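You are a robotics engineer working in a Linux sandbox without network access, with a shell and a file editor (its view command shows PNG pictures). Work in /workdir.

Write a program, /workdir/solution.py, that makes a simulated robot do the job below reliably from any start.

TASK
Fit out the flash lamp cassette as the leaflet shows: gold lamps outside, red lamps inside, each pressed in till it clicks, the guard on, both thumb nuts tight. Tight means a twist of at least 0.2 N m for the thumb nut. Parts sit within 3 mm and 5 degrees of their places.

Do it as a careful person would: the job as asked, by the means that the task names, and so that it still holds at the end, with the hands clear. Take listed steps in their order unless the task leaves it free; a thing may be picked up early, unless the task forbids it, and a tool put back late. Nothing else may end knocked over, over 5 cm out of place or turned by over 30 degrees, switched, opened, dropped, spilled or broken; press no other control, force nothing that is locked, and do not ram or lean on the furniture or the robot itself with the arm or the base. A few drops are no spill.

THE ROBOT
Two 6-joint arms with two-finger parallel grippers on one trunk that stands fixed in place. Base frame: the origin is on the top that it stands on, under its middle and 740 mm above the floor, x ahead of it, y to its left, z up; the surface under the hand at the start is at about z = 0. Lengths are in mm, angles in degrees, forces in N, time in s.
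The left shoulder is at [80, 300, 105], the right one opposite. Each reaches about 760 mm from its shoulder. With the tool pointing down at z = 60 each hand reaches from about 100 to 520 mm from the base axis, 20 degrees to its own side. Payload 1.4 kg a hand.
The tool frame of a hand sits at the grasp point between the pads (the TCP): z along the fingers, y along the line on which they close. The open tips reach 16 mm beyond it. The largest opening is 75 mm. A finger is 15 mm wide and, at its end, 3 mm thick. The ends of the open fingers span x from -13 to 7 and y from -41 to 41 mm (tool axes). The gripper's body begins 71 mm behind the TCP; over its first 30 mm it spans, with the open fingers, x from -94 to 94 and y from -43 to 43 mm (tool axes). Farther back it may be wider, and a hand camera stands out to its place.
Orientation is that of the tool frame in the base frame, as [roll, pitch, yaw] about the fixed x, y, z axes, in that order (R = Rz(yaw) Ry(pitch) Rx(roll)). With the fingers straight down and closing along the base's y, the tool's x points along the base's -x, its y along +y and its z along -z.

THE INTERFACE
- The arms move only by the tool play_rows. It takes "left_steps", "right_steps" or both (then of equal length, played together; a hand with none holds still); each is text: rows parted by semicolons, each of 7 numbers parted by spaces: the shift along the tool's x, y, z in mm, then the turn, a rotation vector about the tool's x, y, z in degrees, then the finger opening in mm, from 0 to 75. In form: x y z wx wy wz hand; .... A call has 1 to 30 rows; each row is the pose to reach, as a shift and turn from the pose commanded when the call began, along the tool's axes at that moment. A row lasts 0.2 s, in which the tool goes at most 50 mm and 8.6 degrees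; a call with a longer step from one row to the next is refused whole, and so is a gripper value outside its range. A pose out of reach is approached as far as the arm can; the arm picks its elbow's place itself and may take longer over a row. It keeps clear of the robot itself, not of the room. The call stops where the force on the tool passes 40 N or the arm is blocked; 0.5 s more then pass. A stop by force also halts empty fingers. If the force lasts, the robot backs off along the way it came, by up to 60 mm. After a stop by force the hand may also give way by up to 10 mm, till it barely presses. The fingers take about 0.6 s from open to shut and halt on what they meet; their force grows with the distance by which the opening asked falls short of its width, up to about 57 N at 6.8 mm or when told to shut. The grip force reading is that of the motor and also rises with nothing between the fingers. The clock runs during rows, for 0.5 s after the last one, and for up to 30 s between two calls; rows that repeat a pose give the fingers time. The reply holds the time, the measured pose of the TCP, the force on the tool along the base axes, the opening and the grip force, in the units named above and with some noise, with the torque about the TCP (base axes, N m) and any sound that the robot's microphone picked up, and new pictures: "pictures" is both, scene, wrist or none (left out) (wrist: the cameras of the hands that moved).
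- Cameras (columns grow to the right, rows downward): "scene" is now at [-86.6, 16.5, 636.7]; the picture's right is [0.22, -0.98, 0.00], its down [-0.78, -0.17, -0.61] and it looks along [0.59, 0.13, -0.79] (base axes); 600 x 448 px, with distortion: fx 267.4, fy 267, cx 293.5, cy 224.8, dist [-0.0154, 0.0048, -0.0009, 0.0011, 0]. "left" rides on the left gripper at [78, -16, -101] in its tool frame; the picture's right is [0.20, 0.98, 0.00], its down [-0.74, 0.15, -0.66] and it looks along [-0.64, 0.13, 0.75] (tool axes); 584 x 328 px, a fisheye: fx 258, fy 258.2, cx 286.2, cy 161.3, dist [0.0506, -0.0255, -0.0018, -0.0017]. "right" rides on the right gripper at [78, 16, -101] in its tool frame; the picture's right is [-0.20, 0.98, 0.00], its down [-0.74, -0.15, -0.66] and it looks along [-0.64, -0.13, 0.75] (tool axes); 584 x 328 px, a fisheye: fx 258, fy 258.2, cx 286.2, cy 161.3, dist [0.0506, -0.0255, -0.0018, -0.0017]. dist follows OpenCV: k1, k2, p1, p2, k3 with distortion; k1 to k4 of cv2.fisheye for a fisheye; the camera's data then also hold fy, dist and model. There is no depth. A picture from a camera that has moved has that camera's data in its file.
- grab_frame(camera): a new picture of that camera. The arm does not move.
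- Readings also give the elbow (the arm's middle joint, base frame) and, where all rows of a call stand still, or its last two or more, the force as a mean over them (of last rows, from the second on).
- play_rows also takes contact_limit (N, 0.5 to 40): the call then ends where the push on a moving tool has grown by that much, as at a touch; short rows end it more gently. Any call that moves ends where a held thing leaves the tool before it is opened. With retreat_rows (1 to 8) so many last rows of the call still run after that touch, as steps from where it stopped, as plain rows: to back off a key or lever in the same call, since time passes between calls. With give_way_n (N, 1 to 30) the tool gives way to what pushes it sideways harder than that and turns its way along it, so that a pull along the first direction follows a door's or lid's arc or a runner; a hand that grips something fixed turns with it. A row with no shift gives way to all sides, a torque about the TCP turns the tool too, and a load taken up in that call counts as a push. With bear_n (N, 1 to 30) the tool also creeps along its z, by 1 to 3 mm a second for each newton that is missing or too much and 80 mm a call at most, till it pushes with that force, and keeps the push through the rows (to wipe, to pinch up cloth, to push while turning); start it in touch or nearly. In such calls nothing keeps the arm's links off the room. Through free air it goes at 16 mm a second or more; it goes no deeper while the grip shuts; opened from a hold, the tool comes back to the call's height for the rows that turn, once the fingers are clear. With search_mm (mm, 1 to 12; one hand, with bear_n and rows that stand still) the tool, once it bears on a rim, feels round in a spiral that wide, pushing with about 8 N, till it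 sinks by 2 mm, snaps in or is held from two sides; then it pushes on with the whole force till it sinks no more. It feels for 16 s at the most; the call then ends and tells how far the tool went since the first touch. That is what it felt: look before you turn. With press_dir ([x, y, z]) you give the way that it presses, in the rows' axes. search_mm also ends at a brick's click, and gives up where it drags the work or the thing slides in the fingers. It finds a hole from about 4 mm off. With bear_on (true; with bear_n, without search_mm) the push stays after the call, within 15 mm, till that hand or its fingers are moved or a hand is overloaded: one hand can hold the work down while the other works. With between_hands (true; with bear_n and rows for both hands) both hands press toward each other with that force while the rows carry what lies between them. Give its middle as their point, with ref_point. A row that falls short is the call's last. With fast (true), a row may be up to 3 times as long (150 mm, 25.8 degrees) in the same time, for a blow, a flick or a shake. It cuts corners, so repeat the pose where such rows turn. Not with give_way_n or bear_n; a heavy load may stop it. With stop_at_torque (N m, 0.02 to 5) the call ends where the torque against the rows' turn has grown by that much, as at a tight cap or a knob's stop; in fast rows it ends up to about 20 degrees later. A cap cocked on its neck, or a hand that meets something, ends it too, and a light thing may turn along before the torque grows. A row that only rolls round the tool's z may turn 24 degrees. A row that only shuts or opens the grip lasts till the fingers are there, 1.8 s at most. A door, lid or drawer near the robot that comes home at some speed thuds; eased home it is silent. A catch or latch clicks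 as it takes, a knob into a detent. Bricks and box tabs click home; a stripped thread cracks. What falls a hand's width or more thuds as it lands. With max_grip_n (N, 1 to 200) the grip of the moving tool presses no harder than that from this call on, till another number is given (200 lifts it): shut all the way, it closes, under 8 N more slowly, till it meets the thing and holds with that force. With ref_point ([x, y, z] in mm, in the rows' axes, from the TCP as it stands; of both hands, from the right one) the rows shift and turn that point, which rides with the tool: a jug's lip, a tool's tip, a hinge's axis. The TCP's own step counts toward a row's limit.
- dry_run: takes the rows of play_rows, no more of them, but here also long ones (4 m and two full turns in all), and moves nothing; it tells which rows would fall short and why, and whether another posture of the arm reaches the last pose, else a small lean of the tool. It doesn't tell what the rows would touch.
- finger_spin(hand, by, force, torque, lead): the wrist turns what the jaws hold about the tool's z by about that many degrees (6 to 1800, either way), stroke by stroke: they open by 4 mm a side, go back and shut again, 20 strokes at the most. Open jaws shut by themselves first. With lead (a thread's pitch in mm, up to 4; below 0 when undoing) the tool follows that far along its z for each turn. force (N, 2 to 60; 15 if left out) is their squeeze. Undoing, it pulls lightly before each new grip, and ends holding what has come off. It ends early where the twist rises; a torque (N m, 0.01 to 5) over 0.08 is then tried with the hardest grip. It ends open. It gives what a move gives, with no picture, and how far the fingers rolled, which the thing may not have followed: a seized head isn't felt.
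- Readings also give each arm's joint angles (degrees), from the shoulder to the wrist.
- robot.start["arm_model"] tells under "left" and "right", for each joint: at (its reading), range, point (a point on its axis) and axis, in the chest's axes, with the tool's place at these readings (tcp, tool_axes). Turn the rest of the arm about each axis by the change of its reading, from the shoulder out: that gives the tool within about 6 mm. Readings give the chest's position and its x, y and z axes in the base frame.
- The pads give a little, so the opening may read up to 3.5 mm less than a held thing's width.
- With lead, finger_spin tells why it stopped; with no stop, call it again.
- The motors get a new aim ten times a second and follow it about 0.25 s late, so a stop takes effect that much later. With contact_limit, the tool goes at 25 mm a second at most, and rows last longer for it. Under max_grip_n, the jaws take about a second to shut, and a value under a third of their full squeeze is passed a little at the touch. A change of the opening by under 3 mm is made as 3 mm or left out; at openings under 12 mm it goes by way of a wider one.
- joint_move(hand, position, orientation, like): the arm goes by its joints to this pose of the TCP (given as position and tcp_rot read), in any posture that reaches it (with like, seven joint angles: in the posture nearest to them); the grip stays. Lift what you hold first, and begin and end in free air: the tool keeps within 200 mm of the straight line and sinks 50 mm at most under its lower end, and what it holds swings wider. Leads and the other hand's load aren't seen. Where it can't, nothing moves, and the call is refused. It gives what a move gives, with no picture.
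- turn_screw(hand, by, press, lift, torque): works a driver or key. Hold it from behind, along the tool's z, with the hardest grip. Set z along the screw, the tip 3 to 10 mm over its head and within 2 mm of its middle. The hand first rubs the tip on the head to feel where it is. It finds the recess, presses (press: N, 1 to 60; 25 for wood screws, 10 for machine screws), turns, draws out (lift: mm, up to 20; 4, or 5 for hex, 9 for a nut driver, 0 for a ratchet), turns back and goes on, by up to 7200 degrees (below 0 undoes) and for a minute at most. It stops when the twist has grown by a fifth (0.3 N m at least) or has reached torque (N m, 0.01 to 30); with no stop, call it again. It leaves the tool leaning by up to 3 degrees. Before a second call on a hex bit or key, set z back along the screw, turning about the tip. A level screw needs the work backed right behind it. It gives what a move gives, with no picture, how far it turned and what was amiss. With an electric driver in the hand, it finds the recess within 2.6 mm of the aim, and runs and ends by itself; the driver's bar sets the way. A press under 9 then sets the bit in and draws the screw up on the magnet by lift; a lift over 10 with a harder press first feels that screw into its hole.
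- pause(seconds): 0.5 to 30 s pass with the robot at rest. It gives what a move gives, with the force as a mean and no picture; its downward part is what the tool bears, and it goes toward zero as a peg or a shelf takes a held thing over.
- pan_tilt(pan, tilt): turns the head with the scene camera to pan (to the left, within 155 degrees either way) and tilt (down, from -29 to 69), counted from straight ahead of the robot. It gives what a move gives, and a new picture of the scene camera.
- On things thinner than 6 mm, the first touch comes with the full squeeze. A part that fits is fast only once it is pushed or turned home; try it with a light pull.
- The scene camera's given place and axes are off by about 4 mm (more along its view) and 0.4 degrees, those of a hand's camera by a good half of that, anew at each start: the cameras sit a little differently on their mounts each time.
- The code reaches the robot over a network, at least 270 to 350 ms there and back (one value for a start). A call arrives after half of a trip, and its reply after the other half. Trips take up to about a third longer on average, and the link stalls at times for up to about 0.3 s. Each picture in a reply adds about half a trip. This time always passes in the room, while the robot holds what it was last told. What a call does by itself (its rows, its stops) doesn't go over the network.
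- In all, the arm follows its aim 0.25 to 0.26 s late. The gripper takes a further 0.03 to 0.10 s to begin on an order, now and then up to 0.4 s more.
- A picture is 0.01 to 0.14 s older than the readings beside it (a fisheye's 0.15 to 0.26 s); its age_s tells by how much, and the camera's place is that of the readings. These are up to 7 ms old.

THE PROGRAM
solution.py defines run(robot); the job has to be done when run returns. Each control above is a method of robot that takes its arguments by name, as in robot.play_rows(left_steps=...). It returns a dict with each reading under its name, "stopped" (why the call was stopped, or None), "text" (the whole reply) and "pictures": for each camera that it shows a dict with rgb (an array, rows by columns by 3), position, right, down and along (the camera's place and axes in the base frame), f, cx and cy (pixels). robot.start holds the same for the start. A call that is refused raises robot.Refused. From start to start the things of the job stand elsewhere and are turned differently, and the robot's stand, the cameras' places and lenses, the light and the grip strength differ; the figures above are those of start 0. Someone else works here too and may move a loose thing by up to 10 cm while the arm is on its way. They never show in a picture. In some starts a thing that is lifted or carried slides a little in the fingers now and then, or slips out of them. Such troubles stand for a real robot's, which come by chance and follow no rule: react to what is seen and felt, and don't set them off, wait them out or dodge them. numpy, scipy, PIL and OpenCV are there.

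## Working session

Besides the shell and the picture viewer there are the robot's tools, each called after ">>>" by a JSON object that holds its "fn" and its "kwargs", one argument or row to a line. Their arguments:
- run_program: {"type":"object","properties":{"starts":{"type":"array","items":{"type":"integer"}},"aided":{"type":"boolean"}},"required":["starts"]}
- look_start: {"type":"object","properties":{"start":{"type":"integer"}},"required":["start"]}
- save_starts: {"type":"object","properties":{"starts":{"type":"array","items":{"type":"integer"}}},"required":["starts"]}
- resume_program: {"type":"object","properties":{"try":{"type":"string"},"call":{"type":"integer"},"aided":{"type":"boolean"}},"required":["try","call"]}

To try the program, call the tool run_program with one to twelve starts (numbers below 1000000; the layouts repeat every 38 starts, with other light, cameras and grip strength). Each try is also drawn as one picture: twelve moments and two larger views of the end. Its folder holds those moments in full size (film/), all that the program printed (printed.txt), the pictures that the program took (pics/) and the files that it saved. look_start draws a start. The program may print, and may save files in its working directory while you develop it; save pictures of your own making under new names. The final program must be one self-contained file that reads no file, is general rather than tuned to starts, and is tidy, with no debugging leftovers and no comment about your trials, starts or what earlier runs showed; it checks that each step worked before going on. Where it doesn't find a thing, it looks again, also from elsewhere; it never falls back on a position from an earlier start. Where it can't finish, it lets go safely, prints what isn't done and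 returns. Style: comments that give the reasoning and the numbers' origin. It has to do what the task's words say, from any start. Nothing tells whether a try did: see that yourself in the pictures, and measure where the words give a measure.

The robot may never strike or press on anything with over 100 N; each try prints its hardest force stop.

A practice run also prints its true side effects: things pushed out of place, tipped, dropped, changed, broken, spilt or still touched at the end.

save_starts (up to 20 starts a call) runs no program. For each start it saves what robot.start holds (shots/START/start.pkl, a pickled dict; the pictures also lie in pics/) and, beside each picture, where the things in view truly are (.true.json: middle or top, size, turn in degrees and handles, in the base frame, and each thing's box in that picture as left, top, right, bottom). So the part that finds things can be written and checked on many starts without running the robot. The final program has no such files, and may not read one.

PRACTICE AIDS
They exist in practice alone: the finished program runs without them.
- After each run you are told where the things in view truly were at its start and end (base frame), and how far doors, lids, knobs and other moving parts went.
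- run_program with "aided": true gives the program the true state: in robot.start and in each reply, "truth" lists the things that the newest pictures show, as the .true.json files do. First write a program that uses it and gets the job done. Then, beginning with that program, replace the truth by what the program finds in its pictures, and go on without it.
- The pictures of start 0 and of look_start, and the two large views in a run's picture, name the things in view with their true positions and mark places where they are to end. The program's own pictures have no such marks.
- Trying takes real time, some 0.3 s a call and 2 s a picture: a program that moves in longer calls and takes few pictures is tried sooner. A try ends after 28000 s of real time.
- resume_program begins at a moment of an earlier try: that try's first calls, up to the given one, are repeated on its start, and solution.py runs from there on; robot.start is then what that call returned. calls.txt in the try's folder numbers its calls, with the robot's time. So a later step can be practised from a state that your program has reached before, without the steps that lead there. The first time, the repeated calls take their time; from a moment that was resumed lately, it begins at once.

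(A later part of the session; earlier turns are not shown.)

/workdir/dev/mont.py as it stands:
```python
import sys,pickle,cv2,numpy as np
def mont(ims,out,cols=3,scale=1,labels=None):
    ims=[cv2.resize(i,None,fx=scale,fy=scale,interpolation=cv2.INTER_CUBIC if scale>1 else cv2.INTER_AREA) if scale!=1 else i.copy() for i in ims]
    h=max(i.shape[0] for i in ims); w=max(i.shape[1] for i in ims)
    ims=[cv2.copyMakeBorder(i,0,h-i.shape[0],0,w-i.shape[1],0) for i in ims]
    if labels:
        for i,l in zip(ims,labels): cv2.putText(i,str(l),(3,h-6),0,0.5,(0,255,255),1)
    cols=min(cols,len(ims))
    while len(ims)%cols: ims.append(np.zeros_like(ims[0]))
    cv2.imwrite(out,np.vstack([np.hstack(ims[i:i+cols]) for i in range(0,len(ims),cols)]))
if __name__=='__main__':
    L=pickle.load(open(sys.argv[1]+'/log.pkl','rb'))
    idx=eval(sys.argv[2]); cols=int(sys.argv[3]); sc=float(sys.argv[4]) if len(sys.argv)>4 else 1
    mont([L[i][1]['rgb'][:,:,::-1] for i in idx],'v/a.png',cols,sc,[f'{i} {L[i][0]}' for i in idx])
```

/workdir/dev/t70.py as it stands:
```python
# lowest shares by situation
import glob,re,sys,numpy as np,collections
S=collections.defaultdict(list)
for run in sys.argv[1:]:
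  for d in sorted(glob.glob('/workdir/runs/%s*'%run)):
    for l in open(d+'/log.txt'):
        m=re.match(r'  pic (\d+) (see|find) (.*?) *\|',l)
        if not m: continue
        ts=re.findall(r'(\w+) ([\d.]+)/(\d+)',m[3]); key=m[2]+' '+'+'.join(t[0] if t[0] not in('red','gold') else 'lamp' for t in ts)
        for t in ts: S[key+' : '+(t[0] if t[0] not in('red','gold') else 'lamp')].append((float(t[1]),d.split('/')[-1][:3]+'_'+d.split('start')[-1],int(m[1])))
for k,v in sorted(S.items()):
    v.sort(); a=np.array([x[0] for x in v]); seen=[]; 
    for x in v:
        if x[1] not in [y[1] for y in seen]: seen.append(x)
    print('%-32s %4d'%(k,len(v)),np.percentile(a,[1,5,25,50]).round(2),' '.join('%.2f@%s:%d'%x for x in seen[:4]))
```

```bash
cd /workdir; n=$(grep -n "pic 069" runs/038_start196/log.txt | cut -d: -f1); sed -n "$((n-16)),$((n+14))p" runs/038_start196/log.txt | cut -c1-190
```

```text
  [ 484.3] l 17 [272.  231.2  76.4] F [1.1 0.2 0.7] w 74.7 g 0 tw 0.00    
find nut 0.83 shape 0 20
  pic 065 find nut 0.83/30 | nut [327 165   9]/67/0 err [-15.1   1.4   0. ]
  [ 486.7] l  3 [271.7 230.4  76.5] F [-0.1  1.   0.1] w 43.8 g 0 tw 0.04    
PLAN nut left home cost 3.7 {'_pitch': 30.0} [311.9 166.4] -> [520.3   1.7] 70.0
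  [ 491.9] l 14 [294.5 175.7  39.1] F [ 0.4  0.6 -0.1] w 43.8 g 0 tw 0.01    
  pic 066 see nut 0.95/43 | nut [327 165   9]/67/0 err [-14.9   2.2   0. ]
  [ 495.7] l 14 [306.  170.5  16.6] F [-2.4  0.8  2.2] w 43.8 g 0 tw 0.00    
  [ 497.3] l  3 [307.8 169.9  16.7] F [-0.5  0.3  1.6] w 25.5 g 57 tw -0.01    
  tips at -1.3
  pic 067 see nut 1.00/27 | nut [328 164   9]/68/0 err [-13.6   1.9   0. ]
  [ 499.2] l  5 [295.  178.3  36.1] F [-0.1 -0.7 -2. ] w 25.5 g 56 tw -0.01    
  [ 501.1] l  5 [295.6 178.4  92.5] F [-1.5 -0.  -2.2] w 25.5 g 56 tw -0.01    
  [ 503.9] l 10 [503.2   4.7 103.2] F [-7.2  6.6 -3.7] w 25.5 g 56 tw 0.02    
  pic 068 see cass 0.76/110 guar 0.25/236 nut 0.89/27 |  guar in cass [-1.  -0.1 50. ] tilt 0 err [1.  0.1 0. ] nut in cass [-111.9   -5.8   95. ] tilt 0 err [-1.7 -1.  -3.3]
  [ 507.6] l 12 [511.4   0.   87.3] F [-3.1  1.5 -0.7] w 25.5 g 56 tw -0.02    
  pic 069 see cass 0.72/116 guar 0.07/207 nut 0.79/28 |  guar in cass [-1.  -0.1 50. ] tilt 0 err [1.  0.1 0. ] nut in cass [-121.7    2.4   82. ] tilt 1 err [-3.2 -1.  -2.2]
over [ 0.  0. 16.] [-0.4 -1.4 20.8] in hand [ 1.6  0.2  0.3 -0.   0.6 -0. ]
  [ 511.3] l 12 [511.    0.9  72. ] F [ 1.9 -1.1 -0.1] w 25.5 g 56 tw 0.00    
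  pic 070 see cass 0.79/133 guar 0.56/210 nut 0.89/27 |  guar in cass [-1.  -0.1 50. ] tilt 0 err [0.6 0.2 0. ] nut in cass [-120.5    0.5   66. ] tilt 0 err [-3.5 -0.7 -1.7]
over [0. 0. 8.] [-1.1  0.4  5.3] in hand [ 1.6  0.2  0.3 -0.   0.7 -0. ]
  [ 514.8] l 12 [512.    1.1  75.9] F [-0.5  1.2 -1.8] w 25.5 g 57 tw -0.00    
  pic 071 see cass 0.75/138 guar 0.49/215 nut 0.74/27 |  guar in cass [-1.  -0.1 50. ] tilt 0 err [0.2 0.1 0.1] nut in cass [-121.6    1.4   69. ] tilt 1 err [-3.3 -1.1 -1.6]
over [0. 0. 8.] [-0.3 -0.3  8.4] in hand [ 1.5  0.2  0.2 -0.1  0.9 -0. ]
  [ 518.4] l 12 [513.9   0.5  65.8] F [-2.5  3.2 -2.4] w 25.5 g 56 tw -0.03    
  [ 520.0] l  4 [513.2   0.   64.6] F [-0.3  0.5  2.4] w 25.5 g 56 tw -0.07    
  pic 072 see cass 0.65/160 guar 0.55/212 nut 0.94/31 |  guar in cass [-2.  -0.2 50. ] tilt 0 err [1.1 0.3 0. ] nut in cass [-125.6    1.1   59. ] tilt 0 err [-2.3 -1.5 -1.4]
over [-0. -0. -2.] [ 2.7 -0.1 -1.4] in hand [ 1.6  0.2  0.2 -0.2  1.9 -0. ]
  [ 522.0] l  4 [514.6   0.8  68. ] F [ 3.3 -2.4  0.1] w 25.5 g 56 tw -0.01    
  [ 525.4] l  7 [517.3   7.   65.8] F [-5.1  2.5 -2.6] w 25.5 g 56 tw 0.15 {'fast': True, 'stop_at_torque': 0.15}   
friction 0.15
```

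View /workdir/runs/038_start196/k069.jpg

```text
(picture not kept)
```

>>> {"fn": "run_program", "kwargs": {
  "starts": [202,203,204,205,206,207,208,209,210,211,212,213],
  "aided": true
}}

```text
start 202: the program ran to its end; ended at 826 s after 270 calls; force stops 0; side effects: none; picture: runs/039_start202/film.png
truly, at the start (base frame, mm): lamp cassette middle [328.0, 115.0, 27.0], turned 90.0 degrees; lamp guard middle [341.0, 446.0, 10.0], turned -23.0 degrees; quartz lamp middle [226.0, -300.0, 9.0], turned -48.0 degrees; quartz lamp middle [284.0, -70.0, 9.0], turned -6.0 degrees; quartz lamp middle [373.0, -250.0, 9.0], turned -75.0 degrees; quartz lamp middle [570.0, -218.0, 9.0], turned 55.0 degrees; quartz lamp middle [456.0, -164.0, 9.0], turned -94.0 degrees; thumb nut middle [109.0, 175.0, 9.0], turned 13.0 degrees; thumb nut middle [123.0, 44.0, 9.0], turned 94.0 degrees; leaflet middle [676.0, 174.0, 133.0], turned -90.0 degrees; parts bin middle [719.0, -460.0, 38.0], turned -86.0 degrees
truly, at the end (base frame, mm): lamp cassette middle [327.0, 115.0, 27.0], turned 90.0 degrees; lamp guard middle [327.0, 115.0, 50.0], turned -90.0 degrees; quartz lamp middle [403.0, 115.0, 24.0], turned 90.0 degrees; quartz lamp middle [327.0, 115.0, 24.0], turned -90.0 degrees; quartz lamp middle [365.0, 115.0, 24.0], turned 90.0 degrees; quartz lamp middle [289.0, 115.0, 24.0], turned 90.0 degrees; quartz lamp middle [251.0, 115.0, 24.0], turned -90.0 degrees; thumb nut middle [327.0, 240.0, 53.0], turned 116.0 degrees; thumb nut middle [328.0, -10.0, 53.0], turned -113.0 degrees; terminal block middle [666.0, -458.0, 12.0], turned 98.0 degrees
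The cassette is fitted out.

start 203: the program ran to its end; ended at 957 s after 308 calls; force stops 0; side effects: none; picture: runs/039_start203/film.png
truly, at the start (base frame, mm): lamp cassette middle [390.0, -11.0, 27.0], turned -171.0 degrees; lamp guard middle [428.0, 286.0, 10.0], turned -88.0 degrees; quartz lamp middle [169.0, -51.0, 9.0], turned -67.0 degrees; quartz lamp middle [191.0, -305.0, 9.0], turned 113.0 degrees; quartz lamp middle [351.0, -279.0, 9.0], turned 96.0 degrees; quartz lamp middle [564.0, -353.0, 9.0], turned 132.0 degrees; quartz lamp middle [461.0, -339.0, 9.0], turned -90.0 degrees; thumb nut middle [252.0, 144.0, 9.0], turned 179.0 degrees; thumb nut middle [196.0, 224.0, 9.0], turned -177.0 degrees; terminal block middle [666.0, 559.0, 12.0], turned 95.0 degrees; terminal block middle [666.0, -558.0, 12.0], turned 98.0 degrees; leaflet middle [699.0, -19.0, 133.0], turned -97.0 degrees; terminal block middle [718.0, -550.0, 12.0], turned 91.0 degrees; terminal block middle [719.0, 565.0, 12.0], turned 92.0 degrees; parts bin middle [719.0, -560.0, 38.0], turned -86.0 degrees; parts bin middle [719.0, 560.0, 38.0], turned -86.0 degrees
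truly, at the end (base frame, mm): lamp cassette middle [390.0, -11.0, 27.0], turned -171.0 degrees; lamp guard middle [389.0, -10.0, 50.0], turned -171.0 degrees; quartz lamp middle [401.0, -86.0, 24.0], turned -171.0 degrees; quartz lamp middle [390.0, -11.0, 24.0], turned -171.0 degrees; quartz lamp middle [384.0, 27.0, 24.0], turned 8.0 degrees; quartz lamp middle [396.0, -49.0, 24.0], turned -171.0 degrees; quartz lamp middle [379.0, 64.0, 24.0], turned -171.0 degrees; thumb nut middle [514.0, 8.0, 53.0], turned 154.0 degrees; thumb nut middle [266.0, -30.0, 53.0], turned -68.0 degrees
The cassette is fitted out.

start 204: the program ran to its end; ended at 833 s after 266 calls; force stops 0; side effects: none; picture: runs/039_start204/film.png
truly, at the start (base frame, mm): lamp cassette middle [385.0, 21.0, 27.0], turned -85.0 degrees; lamp guard middle [309.0, 326.0, 10.0], turned -90.0 degrees; quartz lamp middle [332.0, -329.0, 9.0], turned -97.0 degrees; quartz lamp middle [191.0, -415.0, 9.0], turned 46.0 degrees; quartz lamp middle [392.0, -274.0, 9.0], turned -89.0 degrees; quartz lamp middle [495.0, -363.0, 9.0], turned -91.0 degrees; quartz lamp middle [549.0, -265.0, 9.0], turned -94.0 degrees; thumb nut middle [133.0, 93.0, 9.0], turned 3.0 degrees; thumb nut middle [215.0, 70.0, 9.0], turned -171.0 degrees; terminal block middle [666.0, -558.0, 12.0], turned 98.0 degrees; terminal block middle [666.0, 559.0, 12.0], turned 95.0 degrees; leaflet middle [696.0, 1.0, 133.0], turned -89.0 degrees; terminal block middle [718.0, -550.0, 12.0], turned 91.0 degrees; parts bin middle [719.0, -560.0, 38.0], turned -86.0 degrees; terminal block middle [719.0, 565.0, 12.0], turned 92.0 degrees; parts bin middle [719.0, 560.0, 38.0], turned -86.0 degrees
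truly, at the end (base frame, mm): lamp cassette middle [385.0, 21.0, 27.0], turned -85.0 degrees; lamp guard middle [384.0, 21.0, 50.0], turned -85.0 degrees; quartz lamp middle [461.0, 27.0, 24.0], turned -85.0 degrees; quartz lamp middle [347.0, 18.0, 24.0], turned 95.0 degrees; quartz lamp middle [385.0, 21.0, 24.0], turned -85.0 degrees; quartz lamp middle [423.0, 24.0, 24.0], turned 95.0 degrees; quartz lamp middle [309.0, 15.0, 24.0], turned -85.0 degrees; thumb nut middle [395.0, -103.0, 53.0], turned 122.0 degrees; thumb nut middle [375.0, 146.0, 53.0], turned -32.0 degrees
The cassette is fitted out.

start 205: the program ran to its end; ended at 853 s after 281 calls; force stops 0; side effects: none; picture: runs/039_start205/film.png
truly, at the start (base frame, mm): lamp cassette middle [395.0, 97.0, 27.0], turned -86.0 degrees; lamp guard middle [301.0, 471.0, 10.0], turned -98.0 degrees; quartz lamp middle [328.0, -236.0, 9.0], turned -90.0 degrees; quartz lamp middle [192.0, -79.0, 9.0], turned 114.0 degrees; quartz lamp middle [588.0, -126.0, 9.0], turned -86.0 degrees; quartz lamp middle [513.0, -243.0, 9.0], turned -85.0 degrees; quartz lamp middle [403.0, -216.0, 9.0], turned 100.0 degrees; thumb nut middle [175.0, 129.0, 9.0], turned 135.0 degrees; thumb nut middle [144.0, 203.0, 9.0], turned -151.0 degrees; parts bin middle [719.0, -460.0, 38.0], turned -86.0 degrees; leaflet middle [735.0, 111.0, 133.0], turned -90.0 degrees
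truly, at the end (base frame, mm): lamp cassette middle [394.0, 97.0, 27.0], turned -86.0 degrees; lamp guard middle [395.0, 96.0, 50.0], turned -86.0 degrees; quartz lamp middle [470.0, 102.0, 24.0], turned -86.0 degrees; quartz lamp middle [394.0, 97.0, 24.0], turned 94.0 degrees; quartz lamp middle [357.0, 94.0, 24.0], turned -86.0 degrees; quartz lamp middle [432.0, 99.0, 24.0], turned -86.0 degrees; quartz lamp middle [319.0, 91.0, 24.0], turned 94.0 degrees; thumb nut middle [403.0, -28.0, 53.0], turned -139.0 degrees; thumb nut middle [386.0, 221.0, 53.0], turned -85.0 degrees
The cassette is fitted out.

start 206: the program ran to its end; ended at 892 s after 299 calls; force stops 0; side effects: none; picture: runs/039_start206/film.png
truly, at the start (base frame, mm): lamp cassette middle [386.0, 213.0, 27.0], turned -78.0 degrees; lamp guard middle [434.0, 539.0, 10.0], turned 82.0 degrees; quartz lamp middle [325.0, -91.0, 9.0], turned -93.0 degrees; quartz lamp middle [109.0, 7.0, 9.0], turned -89.0 degrees; quartz lamp middle [377.0, -177.0, 9.0], turned -84.0 degrees; quartz lamp middle [550.0, -75.0, 9.0], turned 108.0 degrees; quartz lamp middle [444.0, -114.0, 9.0], turned -87.0 degrees; thumb nut middle [153.0, 303.0, 9.0], turned 58.0 degrees; thumb nut middle [224.0, 45.0, 9.0], turned -101.0 degrees; terminal block middle [666.0, -358.0, 12.0], turned 98.0 degrees; leaflet middle [706.0, 295.0, 133.0], turned -82.0 degrees; terminal block middle [718.0, -350.0, 12.0], turned 91.0 degrees; parts bin middle [719.0, -360.0, 38.0], turned -86.0 degrees; terminal block middle [770.0, -366.0, 12.0], turned 97.0 degrees
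truly, at the end (base frame, mm): lamp cassette middle [386.0, 213.0, 27.0], turned -78.0 degrees; lamp guard middle [386.0, 212.0, 50.0], turned 103.0 degrees; quartz lamp middle [460.0, 229.0, 24.0], turned -78.0 degrees; quartz lamp middle [386.0, 213.0, 24.0], turned -78.0 degrees; quartz lamp middle [423.0, 221.0, 24.0], turned -78.0 degrees; quartz lamp middle [349.0, 205.0, 24.0], turned 102.0 degrees; quartz lamp middle [312.0, 197.0, 24.0], turned -78.0 degrees; thumb nut middle [359.0, 335.0, 53.0], turned 98.0 degrees; thumb nut middle [413.0, 91.0, 53.0], turned -49.0 degrees
Trying again: the gold lamp has slipped out of the fingers.
The cassette is fitted out.

start 207: the program ran to its end; ended at 949 s after 373 calls; force stops 0; side effects: none; picture: runs/039_start207/film.png
truly, at the start (base frame, mm): lamp cassette middle [259.0, -47.0, 27.0], turned -178.0 degrees; lamp guard middle [418.0, 340.0, 10.0], turned -108.0 degrees; quartz lamp middle [433.0, -305.0, 9.0], turned -86.0 degrees; quartz lamp middle [192.0, -371.0, 9.0], turned 126.0 degrees; quartz lamp middle [321.0, -326.0, 9.0], turned -77.0 degrees; quartz lamp middle [641.0, -254.0, 9.0], turned -113.0 degrees; quartz lamp middle [488.0, -1.0, 9.0], turned -79.0 degrees; thumb nut middle [215.0, 382.0, 9.0], turned 152.0 degrees; thumb nut middle [156.0, 112.0, 9.0], turned 131.0 degrees; leaflet middle [691.0, 118.0, 133.0], turned -86.0 degrees; terminal block middle [666.0, 559.0, 12.0], turned 95.0 degrees; terminal block middle [666.0, -558.0, 12.0], turned 98.0 degrees; terminal block middle [718.0, -550.0, 12.0], turned 91.0 degrees; terminal block middle [719.0, 565.0, 12.0], turned 92.0 degrees; parts bin middle [719.0, 560.0, 38.0], turned -86.0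 degrees; parts bin middle [719.0, -560.0, 38.0], turned -86.0 degrees
truly, at the end (base frame, mm): lamp cassette middle [259.0, -47.0, 27.0], turned -178.0 degrees; lamp guard middle [260.0, -47.0, 50.0], turned -178.0 degrees; quartz lamp middle [261.0, -123.0, 24.0], turned -178.0 degrees; quartz lamp middle [259.0, -47.0, 24.0], turned -178.0 degrees; quartz lamp middle [260.0, -85.0, 24.0], turned 2.0 degrees; quartz lamp middle [258.0, -9.0, 24.0], turned -178.0 degrees; quartz lamp middle [257.0, 29.0, 24.0], turned 2.0 degrees; thumb nut middle [134.0, -51.0, 53.0], turned 74.0 degrees; thumb nut middle [384.0, -43.0, 53.0], turned -118.0 degrees; terminal block middle [666.0, 559.0, 12.0], turned 95.0 degrees; terminal block middle [666.0, -558.0, 12.0], turned 98.0 degrees
Trying again: the guard has slipped out of the fingers.
The cassette is fitted out.

start 208: the program ran to its end; ended at 4918 s after 1609 calls; force stops 0; side effects: none; picture: runs/039_start208/film.png
truly, at the start (base frame, mm): lamp cassette middle [383.0, 239.0, 27.0], turned -5.0 degrees; lamp guard middle [543.0, 475.0, 10.0], turned 179.0 degrees; quartz lamp middle [442.0, 42.0, 9.0], turned 178.0 degrees; quartz lamp middle [219.0, -147.0, 9.0], turned -84.0 degrees; quartz lamp middle [339.0, -188.0, 9.0], turned -103.0 degrees; quartz lamp middle [538.0, -132.0, 9.0], turned -85.0 degrees; quartz lamp middle [449.0, -206.0, 9.0], turned -116.0 degrees; thumb nut middle [204.0, 447.0, 9.0], turned -122.0 degrees; thumb nut middle [563.0, 243.0, 9.0], turned -125.0 degrees; leaflet middle [710.0, 94.0, 133.0], turned -94.0 degrees; parts bin middle [719.0, -460.0, 38.0], turned -86.0 degrees
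truly, at the end (base frame, mm): lamp cassette middle [383.0, 239.0, 27.0], turned -5.0 degrees; lamp guard middle [384.0, 239.0, 50.0], turned -4.0 degrees; quartz lamp middle [389.0, 314.0, 24.0], turned 175.0 degrees; quartz lamp middle [383.0, 239.0, 24.0], turned -5.0 degrees; quartz lamp middle [386.0, 277.0, 24.0], turned -5.0 degrees; quartz lamp middle [380.0, 201.0, 24.0], turned 175.0 degrees; quartz lamp middle [377.0, 163.0, 24.0], turned 175.0 degrees; thumb nut middle [507.0, 229.0, 53.0], turned -44.0 degrees; thumb nut middle [563.0, 243.0, 9.0], turned -125.0 degrees
Trying again: no thumb nut was found within reach.
Trying again: no thumb nut was found within reach.
Trying again: no thumb nut was found within reach.
Trying again: no thumb nut was found within reach.
Trying again: no thumb nut was found within reach.
Trying again: no thumb nut was found within reach.
Trying again: no thumb nut was found within reach.
Trying again: no thumb nut was found within reach.
Trying again: no thumb nut was found within reach.
Trying again: no thumb nut was found within reach.
Trying again: no thumb nut was found within reach.
Trying again: no thumb nut was found within reach.
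Trying again: no thumb nut was found within reach.
Trying again: no thumb nut was found within reach.
Trying again: no thumb nut was found within reach.
Trying again: no thumb nut was found within reach.
Stopped: the thumb nut could not be fitted. Not fitted: thumb nut.

start 209: the program ran to its end; ended at 901 s after 313 calls; force stops 0; side effects: none; picture: runs/039_start209/film.png
truly, at the start (base frame, mm): lamp cassette middle [390.0, 200.0, 27.0], turned -90.0 degrees; lamp guard middle [373.0, 559.0, 10.0], turned 105.0 degrees; quartz lamp middle [343.0, -102.0, 9.0], turned 94.0 degrees; quartz lamp middle [102.0, 152.0, 9.0], turned 162.0 degrees; quartz lamp middle [246.0, -118.0, 9.0], turned -77.0 degrees; quartz lamp middle [522.0, -99.0, 9.0], turned 94.0 degrees; quartz lamp middle [436.0, -180.0, 9.0], turned -113.0 degrees; thumb nut middle [106.0, 467.0, 9.0], turned 89.0 degrees; thumb nut middle [522.0, 369.0, 9.0], turned 64.0 degrees; terminal block middle [666.0, -358.0, 12.0], turned 98.0 degrees; leaflet middle [707.0, 150.0, 133.0], turned -91.0 degrees; terminal block middle [718.0, -350.0, 12.0], turned 91.0 degrees; parts bin middle [719.0, -360.0, 38.0], turned -86.0 degrees; terminal block middle [770.0, -366.0, 12.0], turned 97.0 degrees
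truly, at the end (base frame, mm): lamp cassette middle [390.0, 200.0, 27.0], turned -90.0 degrees; lamp guard middle [391.0, 199.0, 50.0], turned 90.0 degrees; quartz lamp middle [466.0, 200.0, 24.0], turned 90.0 degrees; quartz lamp middle [428.0, 200.0, 24.0], turned 90.0 degrees; quartz lamp middle [390.0, 200.0, 24.0], turned -90.0 degrees; quartz lamp middle [352.0, 200.0, 24.0], turned 90.0 degrees; quartz lamp middle [314.0, 200.0, 24.0], turned -90.0 degrees; thumb nut middle [390.0, 325.0, 53.0], turned 168.0 degrees; thumb nut middle [390.0, 75.0, 53.0], turned 148.0 degrees
The cassette is fitted out.

start 210: the program ran to its end; ended at 864 s after 292 calls; force stops 0; side effects: none; picture: runs/039_start210/film.png
truly, at the start (base frame, mm): lamp cassette middle [402.0, 264.0, 27.0], turned -7.0 degrees; lamp guard middle [390.0, 620.0, 10.0], turned 174.0 degrees; quartz lamp middle [364.0, -125.0, 9.0], turned -74.0 degrees; quartz lamp middle [281.0, -177.0, 9.0], turned 82.0 degrees; quartz lamp middle [155.0, -23.0, 9.0], turned 68.0 degrees; quartz lamp middle [520.0, -138.0, 9.0], turned -101.0 degrees; quartz lamp middle [437.0, -84.0, 9.0], turned -93.0 degrees; thumb nut middle [151.0, 255.0, 9.0], turned 95.0 degrees; thumb nut middle [273.0, 426.0, 9.0], turned -14.0 degrees; terminal block middle [666.0, -358.0, 12.0], turned 98.0 degrees; leaflet middle [718.0, 228.0, 133.0], turned -85.0 degrees; terminal block middle [718.0, -350.0, 12.0], turned 91.0 degrees; parts bin middle [719.0, -360.0, 38.0], turned -86.0 degrees; terminal block middle [770.0, -366.0, 12.0], turned 97.0 degrees
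truly, at the end (base frame, mm): lamp cassette middle [402.0, 264.0, 27.0], turned -7.0 degrees; lamp guard middle [402.0, 263.0, 50.0], turned -7.0 degrees; quartz lamp middle [411.0, 339.0, 24.0], turned -7.0 degrees; quartz lamp middle [407.0, 301.0, 24.0], turned 173.0 degrees; quartz lamp middle [402.0, 264.0, 24.0], turned 173.0 degrees; quartz lamp middle [398.0, 226.0, 24.0], turned 173.0 degrees; quartz lamp middle [394.0, 188.0, 24.0], turned -7.0 degrees; thumb nut middle [278.0, 278.0, 53.0], turned 173.0 degrees; thumb nut middle [526.0, 249.0, 53.0], turned 32.0 degrees
The cassette is fitted out.

start 211: the program ran to its end; ended at 904 s after 300 calls; force stops 0; side effects: none; picture: runs/039_start211/film.png
truly, at the start (base frame, mm): lamp cassette middle [428.0, 131.0, 27.0], turned -112.0 degrees; lamp guard middle [432.0, 511.0, 10.0], turned 71.0 degrees; quartz lamp middle [93.0, -46.0, 9.0], turned -86.0 degrees; quartz lamp middle [316.0, -303.0, 9.0], turned 140.0 degrees; quartz lamp middle [297.0, -117.0, 9.0], turned 162.0 degrees; quartz lamp middle [531.0, -287.0, 9.0], turned -107.0 degrees; quartz lamp middle [451.0, -167.0, 9.0], turned 81.0 degrees; thumb nut middle [177.0, 202.0, 9.0], turned 50.0 degrees; parts bin middle [719.0, -460.0, 38.0], turned -86.0 degrees; leaflet middle [726.0, 49.0, 133.0], turned -92.0 degrees
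truly, at the end (base frame, mm): lamp cassette middle [427.0, 131.0, 27.0], turned -112.0 degrees; lamp guard middle [428.0, 130.0, 50.0], turned 68.0 degrees; quartz lamp middle [498.0, 102.0, 24.0], turned 68.0 degrees; quartz lamp middle [463.0, 116.0, 24.0], turned -112.0 degrees; quartz lamp middle [427.0, 131.0, 24.0], turned -112.0 degrees; quartz lamp middle [392.0, 145.0, 24.0], turned -112.0 degrees; quartz lamp middle [357.0, 159.0, 24.0], turned 68.0 degrees; thumb nut middle [474.0, 247.0, 53.0], turned -102.0 degrees; thumb nut middle [381.0, 15.0, 53.0], turned 180.0 degrees
The cassette is fitted out.

start 212: the program ran to its end; ended at 848 s after 275 calls; force stops 0; side effects: none; picture: runs/039_start212/film.png
truly, at the start (base frame, mm): lamp cassette middle [317.0, 67.0, 27.0], turned -175.0 degrees; lamp guard middle [390.0, 425.0, 10.0], turned -5.0 degrees; quartz lamp middle [254.0, -154.0, 9.0], turned 174.0 degrees; quartz lamp middle [209.0, -300.0, 9.0], turned 77.0 degrees; quartz lamp middle [398.0, -277.0, 9.0], turned -88.0 degrees; quartz lamp middle [456.0, -290.0, 9.0], turned -78.0 degrees; quartz lamp middle [608.0, -358.0, 9.0], turned -142.0 degrees; thumb nut middle [333.0, 259.0, 9.0], turned -173.0 degrees; thumb nut middle [505.0, 114.0, 9.0], turned -40.0 degrees; leaflet middle [666.0, 68.0, 133.0], turned -90.0 degrees; terminal block middle [666.0, 559.0, 12.0], turned 95.0 degrees; terminal block middle [666.0, -558.0, 12.0], turned 98.0 degrees; terminal block middle [718.0, -550.0, 12.0], turned 91.0 degrees; terminal block middle [719.0, 565.0, 12.0], turned 92.0 degrees; parts bin middle [719.0, -560.0, 38.0], turned -86.0 degrees; parts bin middle [719.0, 560.0, 38.0], turned -86.0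 degrees
truly, at the end (base frame, mm): lamp cassette middle [317.0, 67.0, 27.0], turned -175.0 degrees; lamp guard middle [317.0, 67.0, 50.0], turned -175.0 degrees; quartz lamp middle [324.0, -9.0, 24.0], turned -175.0 degrees; quartz lamp middle [317.0, 67.0, 24.0], turned 5.0 degrees; quartz lamp middle [321.0, 29.0, 24.0], turned -175.0 degrees; quartz lamp middle [314.0, 105.0, 24.0], turned 5.0 degrees; quartz lamp middle [311.0, 142.0, 24.0], turned -175.0 degrees; thumb nut middle [193.0, 56.0, 53.0], turned -145.0 degrees; thumb nut middle [442.0, 77.0, 53.0], turned 51.0 degrees
The cassette is fitted out.

start 213: the program ran to its end; ended at 1066 s after 370 calls; force stops 0; side effects: none; picture: runs/039_start213/film.png
truly, at the start (base frame, mm): lamp cassette middle [421.0, 213.0, 27.0], turned -13.0 degrees; lamp guard middle [402.0, 574.0, 10.0], turned 165.0 degrees; quartz lamp middle [489.0, -190.0, 9.0], turned 112.0 degrees; quartz lamp middle [313.0, 39.0, 9.0], turned -177.0 degrees; quartz lamp middle [398.0, -139.0, 9.0], turned -90.0 degrees; quartz lamp middle [215.0, -125.0, 9.0], turned -157.0 degrees; quartz lamp middle [568.0, -155.0, 9.0], turned -86.0 degrees; thumb nut middle [193.0, 299.0, 9.0], turned 84.0 degrees; thumb nut middle [164.0, 474.0, 9.0], turned -93.0 degrees; terminal block middle [666.0, -358.0, 12.0], turned 98.0 degrees; leaflet middle [696.0, 130.0, 133.0], turned -90.0 degrees; terminal block middle [718.0, -350.0, 12.0], turned 91.0 degrees; parts bin middle [719.0, -360.0, 38.0], turned -86.0 degrees; terminal block middle [770.0, -366.0, 12.0], turned 97.0 degrees
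truly, at the end (base frame, mm): lamp cassette middle [421.0, 213.0, 27.0], turned -13.0 degrees; lamp guard middle [420.0, 213.0, 50.0], turned -13.0 degrees; quartz lamp middle [438.0, 287.0, 24.0], turned 167.0 degrees; quartz lamp middle [429.0, 250.0, 24.0], turned 167.0 degrees; quartz lamp middle [413.0, 176.0, 24.0], turned -13.0 degrees; quartz lamp middle [421.0, 213.0, 24.0], turned -13.0 degrees; quartz lamp middle [404.0, 139.0, 24.0], turned -13.0 degrees; thumb nut middle [543.0, 185.0, 53.0], turned 2.0 degrees; thumb nut middle [299.0, 241.0, 53.0], turned -10.0 degrees
Trying again: the gold lamp has slipped out of the fingers.
The cassette is fitted out.
```

```bash
cd /workdir; python3 dev/sm.py 039; python3 dev/t70.py 039 2>&1 | tail -30
```

```text
039_start202 tips -0.9..0.7 reL(0.0) z2/2 c1@21 | reR(0.0) z1/2 c1@15 | reR(0.0) z2/3 c1@21 | goR(0.1) z2/3 c1@18 | goR(0.0) z1/2 c1@15 | guL(2.0) z-1/-0 | nuR(0.0) z-0 t0.33 | nuL(0.1) z-0 t0.35 |
039_start203 tips -0.8..0.5 reR(0.1) z2/5 c1@18 | reR(0.0) z2/2 c1@27 | reR(0.0) z1/4 c1@15 | goR(0.0) z2/2 c1@15 | goR(0.0) z1/2 c1@18 | guL(0.0) z-1/-0 | nuL(0.0) z-1 t0.39 | nuL(3.2) z-0 t0.42 |
039_start204 tips -1.2..0.4 reR(0.0) z1/3 c1@15 | reR(0.0) z1/2 c1@15 | reR(0.0) z1/3 c1@18 | goR(0.1) z3/-2 c1@21 | goR(0.1) z1/3 c1@12 | guL(2.0) z-0/-0 | nuR(0.1) z-0 t0.40 | nuL(0.0) z-0 t0.31 |
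039_start205 tips -1.0..0.9 reL(0.0) z2/0 c1@12 | reR(0.2) z3/6 z3/4 c1@18 | reR(0.5) z2/1 c1@18 | goL(0.6) z2/4 c1@18 | goR(0.0) z2/2 c1@21 | guL(2.0) z-1/-0 | nuR(0.4) z-0 t0.34 | nuL(0.0) z-1 t0.44 |
039_start206 tips -1.4..3.6 reL(0.0) z1/2 c1@12 | reL(0.2) z3/1 c1@15 | reR(0.6) z2/2 c1@12 | goL(0.0) z1/2 c1@12 | goR(0.2) !![the gold lamp has slipped out of the fingers]@210 goL>(3.4) goR>(1.7) goL(0.0) z1/2 c1@15 | guL(0.0) z-1/-0 | nuL(0.1) z-1 t0.31 | nuL(0.5) z0 t0.37 |
039_start207 tips -0.5..0.8 reR(0.3) z2/4 c1@15 | reR(0.0) z1/3 c1@21 | reR(0.8) z1/4 c1@21 | goR(0.0) z1/3 c1@15 | goL(0.0) z1/4 c1@24 | guL(0.0) !![the guard has slipped out of the fingers]@273 guL(0.0) z-1/-0 | x x x x x x x x x x x x x x x x x x x x x x x x x x x x x x x x x x x x x x x x x x x x x x x x x x x x x x x x x x x x nuL(1.2) z-0 t0.39 | nuR(0.1) z-1 t0.45 |
039_start208 tips -1.2..1.0 reL(0.0) z2/0 c1@18 | reL(0.1) z2/2 c1@18 | reR>(1.8) reL(0.0) z2/3 c1@21 | goL(0.0) z2/2 c1@12 | goR(0.6) z2/2 c1@21 | guL(2.1) z-0/-0 | nuL(0.3) z-1 t0.36 | !![no thumb nut was found within reach]@620 !![no thumb nut was found within reach]@821 !![no thumb nut was found within reach]@1020 !![no thumb nut was found within reach]@1221 !![no thumb nut was found within reach]@1422 !![no thumb nut was found within reach]@1623 !![no thumb nut was found within reach]@1822 !![no thumb nut was found within reach]@2021 !![no thumb nut was found within reach]@2222 !![no thumb nut was found within reach]@2421 !![no thumb nut was found within reach]@2622 !![no thumb nut was found within reach]@2821 !![no thumb nut was found within reach]@3022 !![no thumb nut was found within reach]@3223 !![no thumb nut was found within reach]@3426 !![no thumb nut was found within reach]@3625 STOPPED the thumb nut could not be fitted
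039_start209 tips -1.7..1.2 reL(0.0) z2/2 c1@24 | x x x x x x x x x x x reR>(2.2) reR>(1.7) reL(0.0) z2/2 c1@9 | reR(0.4) z2/4 c1@15 | goL(0.0) z2/3 c1@18 | goR(0.2) z3/5 c1@21 | guL(2.0) z-1/-0 | nuL(0.1) z-1 t0.39 | nuL(0.0) z-0 t0.41 |
039_start210 tips -1.4..1.2 reL(0.0) z2/0 c1@15 | reL(0.0) z2/3 c1@21 | reR>(1.7) reL(0.0) z1/1 c1@12 | goL(0.0) z1/3 c1@21 | goL(0.0) z1/1 c1@15 | guL(0.0) z-1/-0 | nuL(0.9) z-1 t0.38 | nuL(0.4) z-0 t0.37 |
039_start211 tips -1.9..2.6 reL(0.0) z3/-0 c1@21 | reR(0.3) z1/1 c1@12 | reR(0.1) z2/4 c1@24 | goL(1.2) z2/1 c1@9 | goR(0.0) z1/1 c1@15 | guL(0.0) z-0/-0 | nuL(0.1) z-1 t0.49 | x x x x x nuL>(4.4) nuL(0.1) z0 t0.39 |
039_start212 tips -1.3..0.5 reR(0.0) z1/3 c1@18 | reR(0.0) z1/3 c1@15 | reR(0.0) z2/2 c1@21 | goL(0.0) z1/2 c1@21 | goR(2.1) z2/3 c1@18 | guL(0.0) z-1/-0 | nuL(0.0) z-1 t0.35 | nuL(0.4) z-1 t0.32 |
039_start213 tips -0.8..2.6 reL(0.0) z1/2 c1@15 | reL(0.0) z2/3 c1@21 | reL(0.1) z2/1 c1@21 | goR>(1.8) goL(0.0) !![the gold lamp has slipped out of the fingers]@222 goL>(2.1) goL(0.0) z2/2 c1@21 | goR>(2.0) goR(0.7) z2/2 c1@21 | guL(2.0) z-1/-0 | nuL(1.8) z-0 t0.43 | nuL(0.0) z0 t0.43 |
find cass : cass                   26 [0.52 0.62 0.86 0.88] 0.50@039_210:2 0.58@039_213:2 0.72@039_208:2 0.79@039_203:5
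find guar : guar                   14 [0.96 0.97 0.99 0.99] 0.96@039_206:55 0.98@039_203:49 0.98@039_213:64 0.99@039_202:50
find lamp : lamp                   73 [0.83 0.9  0.96 0.98] 0.81@039_213:55 0.84@039_202:35 0.88@039_207:40 0.89@039_206:41
find nut : nut                     25 [0.97 0.98 1.   1.  ] 0.97@039_203:79 0.97@039_213:74 1.00@039_202:58 1.00@039_204:54
see cass : cass                    51 [0.34 0.68 0.79 0.87] 0.00@039_206:39 0.68@039_207:50 0.68@039_213:5 0.69@039_205:7
see cass+guar : cass               62 [0.68 0.7  0.78 0.81] 0.68@039_213:69 0.72@039_212:53 0.74@039_210:56 0.75@039_208:55
see cass+guar : guar               62 [0.73 0.74 0.82 0.88] 0.72@039_213:73 0.75@039_203:56 0.75@039_208:53 0.77@039_212:51
see cass+guar+nut : cass          427 [0.42 0.53 0.63 0.68] 0.39@039_202:97 0.39@039_213:126 0.42@039_204:75 0.46@039_205:87
see cass+guar+nut : guar          427 [0.48 0.63 0.69 0.76] 0.46@039_212:72 0.60@039_203:67 0.61@039_202:95 0.61@039_205:95
see cass+guar+nut : nut           427 [0.7  0.79 0.9  0.96] 0.64@039_209:93 0.65@039_213:115 0.69@039_204:94 0.70@039_206:96
see cass+lamp : cass              306 [0.67 0.7  0.77 0.81] 0.58@039_213:52 0.62@039_203:38 0.67@039_202:40 0.67@039_204:34
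see cass+lamp : lamp              306 [0.58 0.63 0.76 0.85] 0.54@039_211:21 0.55@039_213:22 0.58@039_206:18 0.58@039_210:12
see fing+fing : fing               48 [0.91 0.95 1.   1.  ] 0.90@039_203:0 0.92@039_213:0 0.95@039_204:1 0.95@039_208:0
see guar : guar                    26 [0.92 0.93 0.96 0.96] 0.91@039_202:52 0.93@039_205:58 0.93@039_208:52 0.95@039_204:49
see lamp : lamp                   139 [0.75 0.86 0.92 0.95] 0.00@039_213:54 0.73@039_204:31 0.77@039_206:38 0.82@039_209:19
see nut : nut                      48 [0.83 0.92 0.98 1.  ] 0.81@039_212:79 0.86@039_213:76 0.92@039_207:62 0.93@039_205:65
```

```bash
cd /workdir; n=$(grep -n "DONE thumb" runs/039_start208/log.txt | head -1 | cut -d: -f1); sed -n "$n,620p" runs/039_start208/log.txt | grep -v "^  \[" | cut -c1-150 | awk '/^spot/{printf "%s ",$0; next} /sweep/{printf "(%s) ",$2; next} {print}' | head -60; grep -n "stock" -A1 runs/039_start208/log.txt | head -30 | cut -c1-200
```

```text
DONE thumb nut
stock: cassette 0.86 [381. 233.] leaflet 1.00 [604.  94.]
   
stock: cassette 0.85 [381. 236.] leaflet 1.00 [604.  94.]
   
stock: cassette 0.87 [378. 233.] leaflet 1.00 [604.  94.]
   
spot [240. 585.  10.] (079) spot [ 130. -405.   10.] (080) spot [130. 475.  10.] (081) spot [ 130. -515.   10.] (082) spot [130. 365.  10.] (083) spot [570. 255.  10.] (084) spot [570. 145.  10.] (085) spot [130. 585.  10.] (086) spot [570. 365.  10.] (087)   pic 088 find  | nut [563 243   9]/-125/0 err [-7.  6.  0.]
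spot [240. 475.  10.] (089) spot [ 240. -515.   10.] (090) spot [ 130. -295.   10.] (091) spot [130. 255.  10.] (092) spot [460. 365.  10.] (093) spot [ 130. -185.   10.] (094) spot [350. 365.  10.] (095) spot [460. 145.  10.] (096) spot [ 570. -405.   10.] (097) spot [ 570. -515.   10.] (098) spot [350. 585.  10.] (099) spot [240. 365.  10.] (100) spot [460. 255.  10.] (101) spot [130. 145.  10.] (102) spot [ 350. -515.   10.] (103) spot [240. -75.  10.] (104) spot [ 240. -185.   10.] (105) spot [ 240. -295.   10.] (106) spot [ 240. -405.   10.] (107) spot [240. 255.  10.] (108) spot [240. 145.  10.] (109) spot [130. -75.  10.] (110) spot [130.  35.  10.] (111) spot [350. 475.  10.] (112) spot [350. 255.  10.] (113) spot [350. 145.  10.] (114) spot [350.  35.  10.] (115) spot [ 350. -185.   10.] (116) spot [350. -75.  10.] (117) spot [ 350. -295.   10.] (118) spot [ 350. -405.   10.] (119) spot [240.  35.  10.] (120) spot [460.  35.  10.] (121) spot [ 460. -185.   10.] (122) spot [ 460. -295.   10.] (123) spot [460. 585.  10.] (124) spot [460. -75.  10.] (125) spot [ 460. -405.   10.] (126) spot [ 460. -515.   10.] (127) spot [ 570. -185.   10.] (128) spot [ 570. -295.   10.] (129) spot [460. 475.  10.] (130) spot [570.  35.  10.] (131) spot [570. -75.  10.] (132) spot [570. 475.  10.] (133) spot [570. 585.  10.] (134) 1:stock: cassette 0.79 [372. 233.] leaflet 0.96 [612. 110.]
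2-   gold 1.00 444,40 gold 0.92 450,-209 nut 0.92 561,241 red 1.00 219,-149 red 0.93 339,-191 red 0.79 537,-137
--
38:stock: cassette 0.86 [372. 233.] leaflet 1.00 [604.  94.]
39-   gold 1.00 444,40 gold 0.92 450,-209 guard 0.95 540,472 guard 0.73 540,445 nut 0.91 561,241 red 1.00 219,-149 red 0.91 339,-191 red 0.78 534,-134
--
89:stock: cassette 0.85 [372. 233.] leaflet 1.00 [604.  94.]
90-   gold 1.00 444,40 gold 0.91 450,-212 guard 0.96 540,472 guard 0.74 540,445 nut 0.91 561,241 red 0.92 339,-191 red 0.79 537,-137
--
130:stock: cassette 0.85 [375. 233.] leaflet 1.00 [604.  94.]
131-   gold 1.00 444,40 gold 0.93 450,-212 guard 0.96 540,472 guard 0.73 540,445 nut 0.91 561,241 red 0.79 537,-137
--
195:stock: cassette 0.85 [375. 233.] leaflet 1.00 [604.  94.]
196-   gold 1.00 444,40 gold 0.93 450,-209 guard 0.96 540,469 guard 0.73 540,445 nut 0.91 561,241
--
234:stock: cassette 0.85 [375. 233.] leaflet 1.00 [604.  94.]
235-   gold 0.92 450,-209 guard 0.96 540,469 guard 0.73 540,445 nut 0.90 561,241
--
276:stock: cassette 0.85 [375. 233.] leaflet 1.00 [604.  94.]
277-   guard 0.97 540,472 guard 0.74 540,445 nut 0.90 561,241
--
319:stock: cassette 0.86 [381. 236.] leaflet 1.00 [604.  94.]
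320-   
--
322:stock: cassette 0.85 [381. 236.] leaflet 1.00 [604.  94.]
323-   nut 1.00 201,439
--
422:stock: cassette 0.86 [381. 233.] leaflet 1.00 [604.  94.]
423-   
--
```

```bash
cd /workdir; cat dev/km.py; python3 dev/km.py 039_start208 "[84,85,87,88]" 2 0.6; ls runs/039_start208/pics | grep scene.png | head -20 | tr '\n' ' '; du -sh runs/039_start208 runs; df -h /workdir | tail -1
```

```text
import sys,cv2
sys.path.insert(0,'/workdir/dev')
from mont import mont
idx=eval(sys.argv[2]); cols=int(sys.argv[3]) if len(sys.argv)>3 else 3; sc=float(sys.argv[4]) if len(sys.argv)>4 else .5
import glob
d=sorted(glob.glob('/workdir/runs/'+sys.argv[1]+'*'))[0]
mont([i for i in (cv2.imread(d+'/k%03d.jpg'%i) for i in idx) if i is not None],'/workdir/v/a.png',cols,sc)
000_scene.png 017_scene.png 058_scene.png 091_scene.png 1076_scene.png 1078_scene.png 1081_scene.png 1162_scene.png 1164_scene.png 1167_scene.png 1249_scene.png 1251_scene.png 1254_scene.png 1335_scene.png 1337_scene.png 1340_scene.png 1422_scene.png 1424_scene.png 1427_scene.png 144_scene.png 934M	runs/039_start208
13G	runs
/dev/vda        252G   16G   66G  20% /
```

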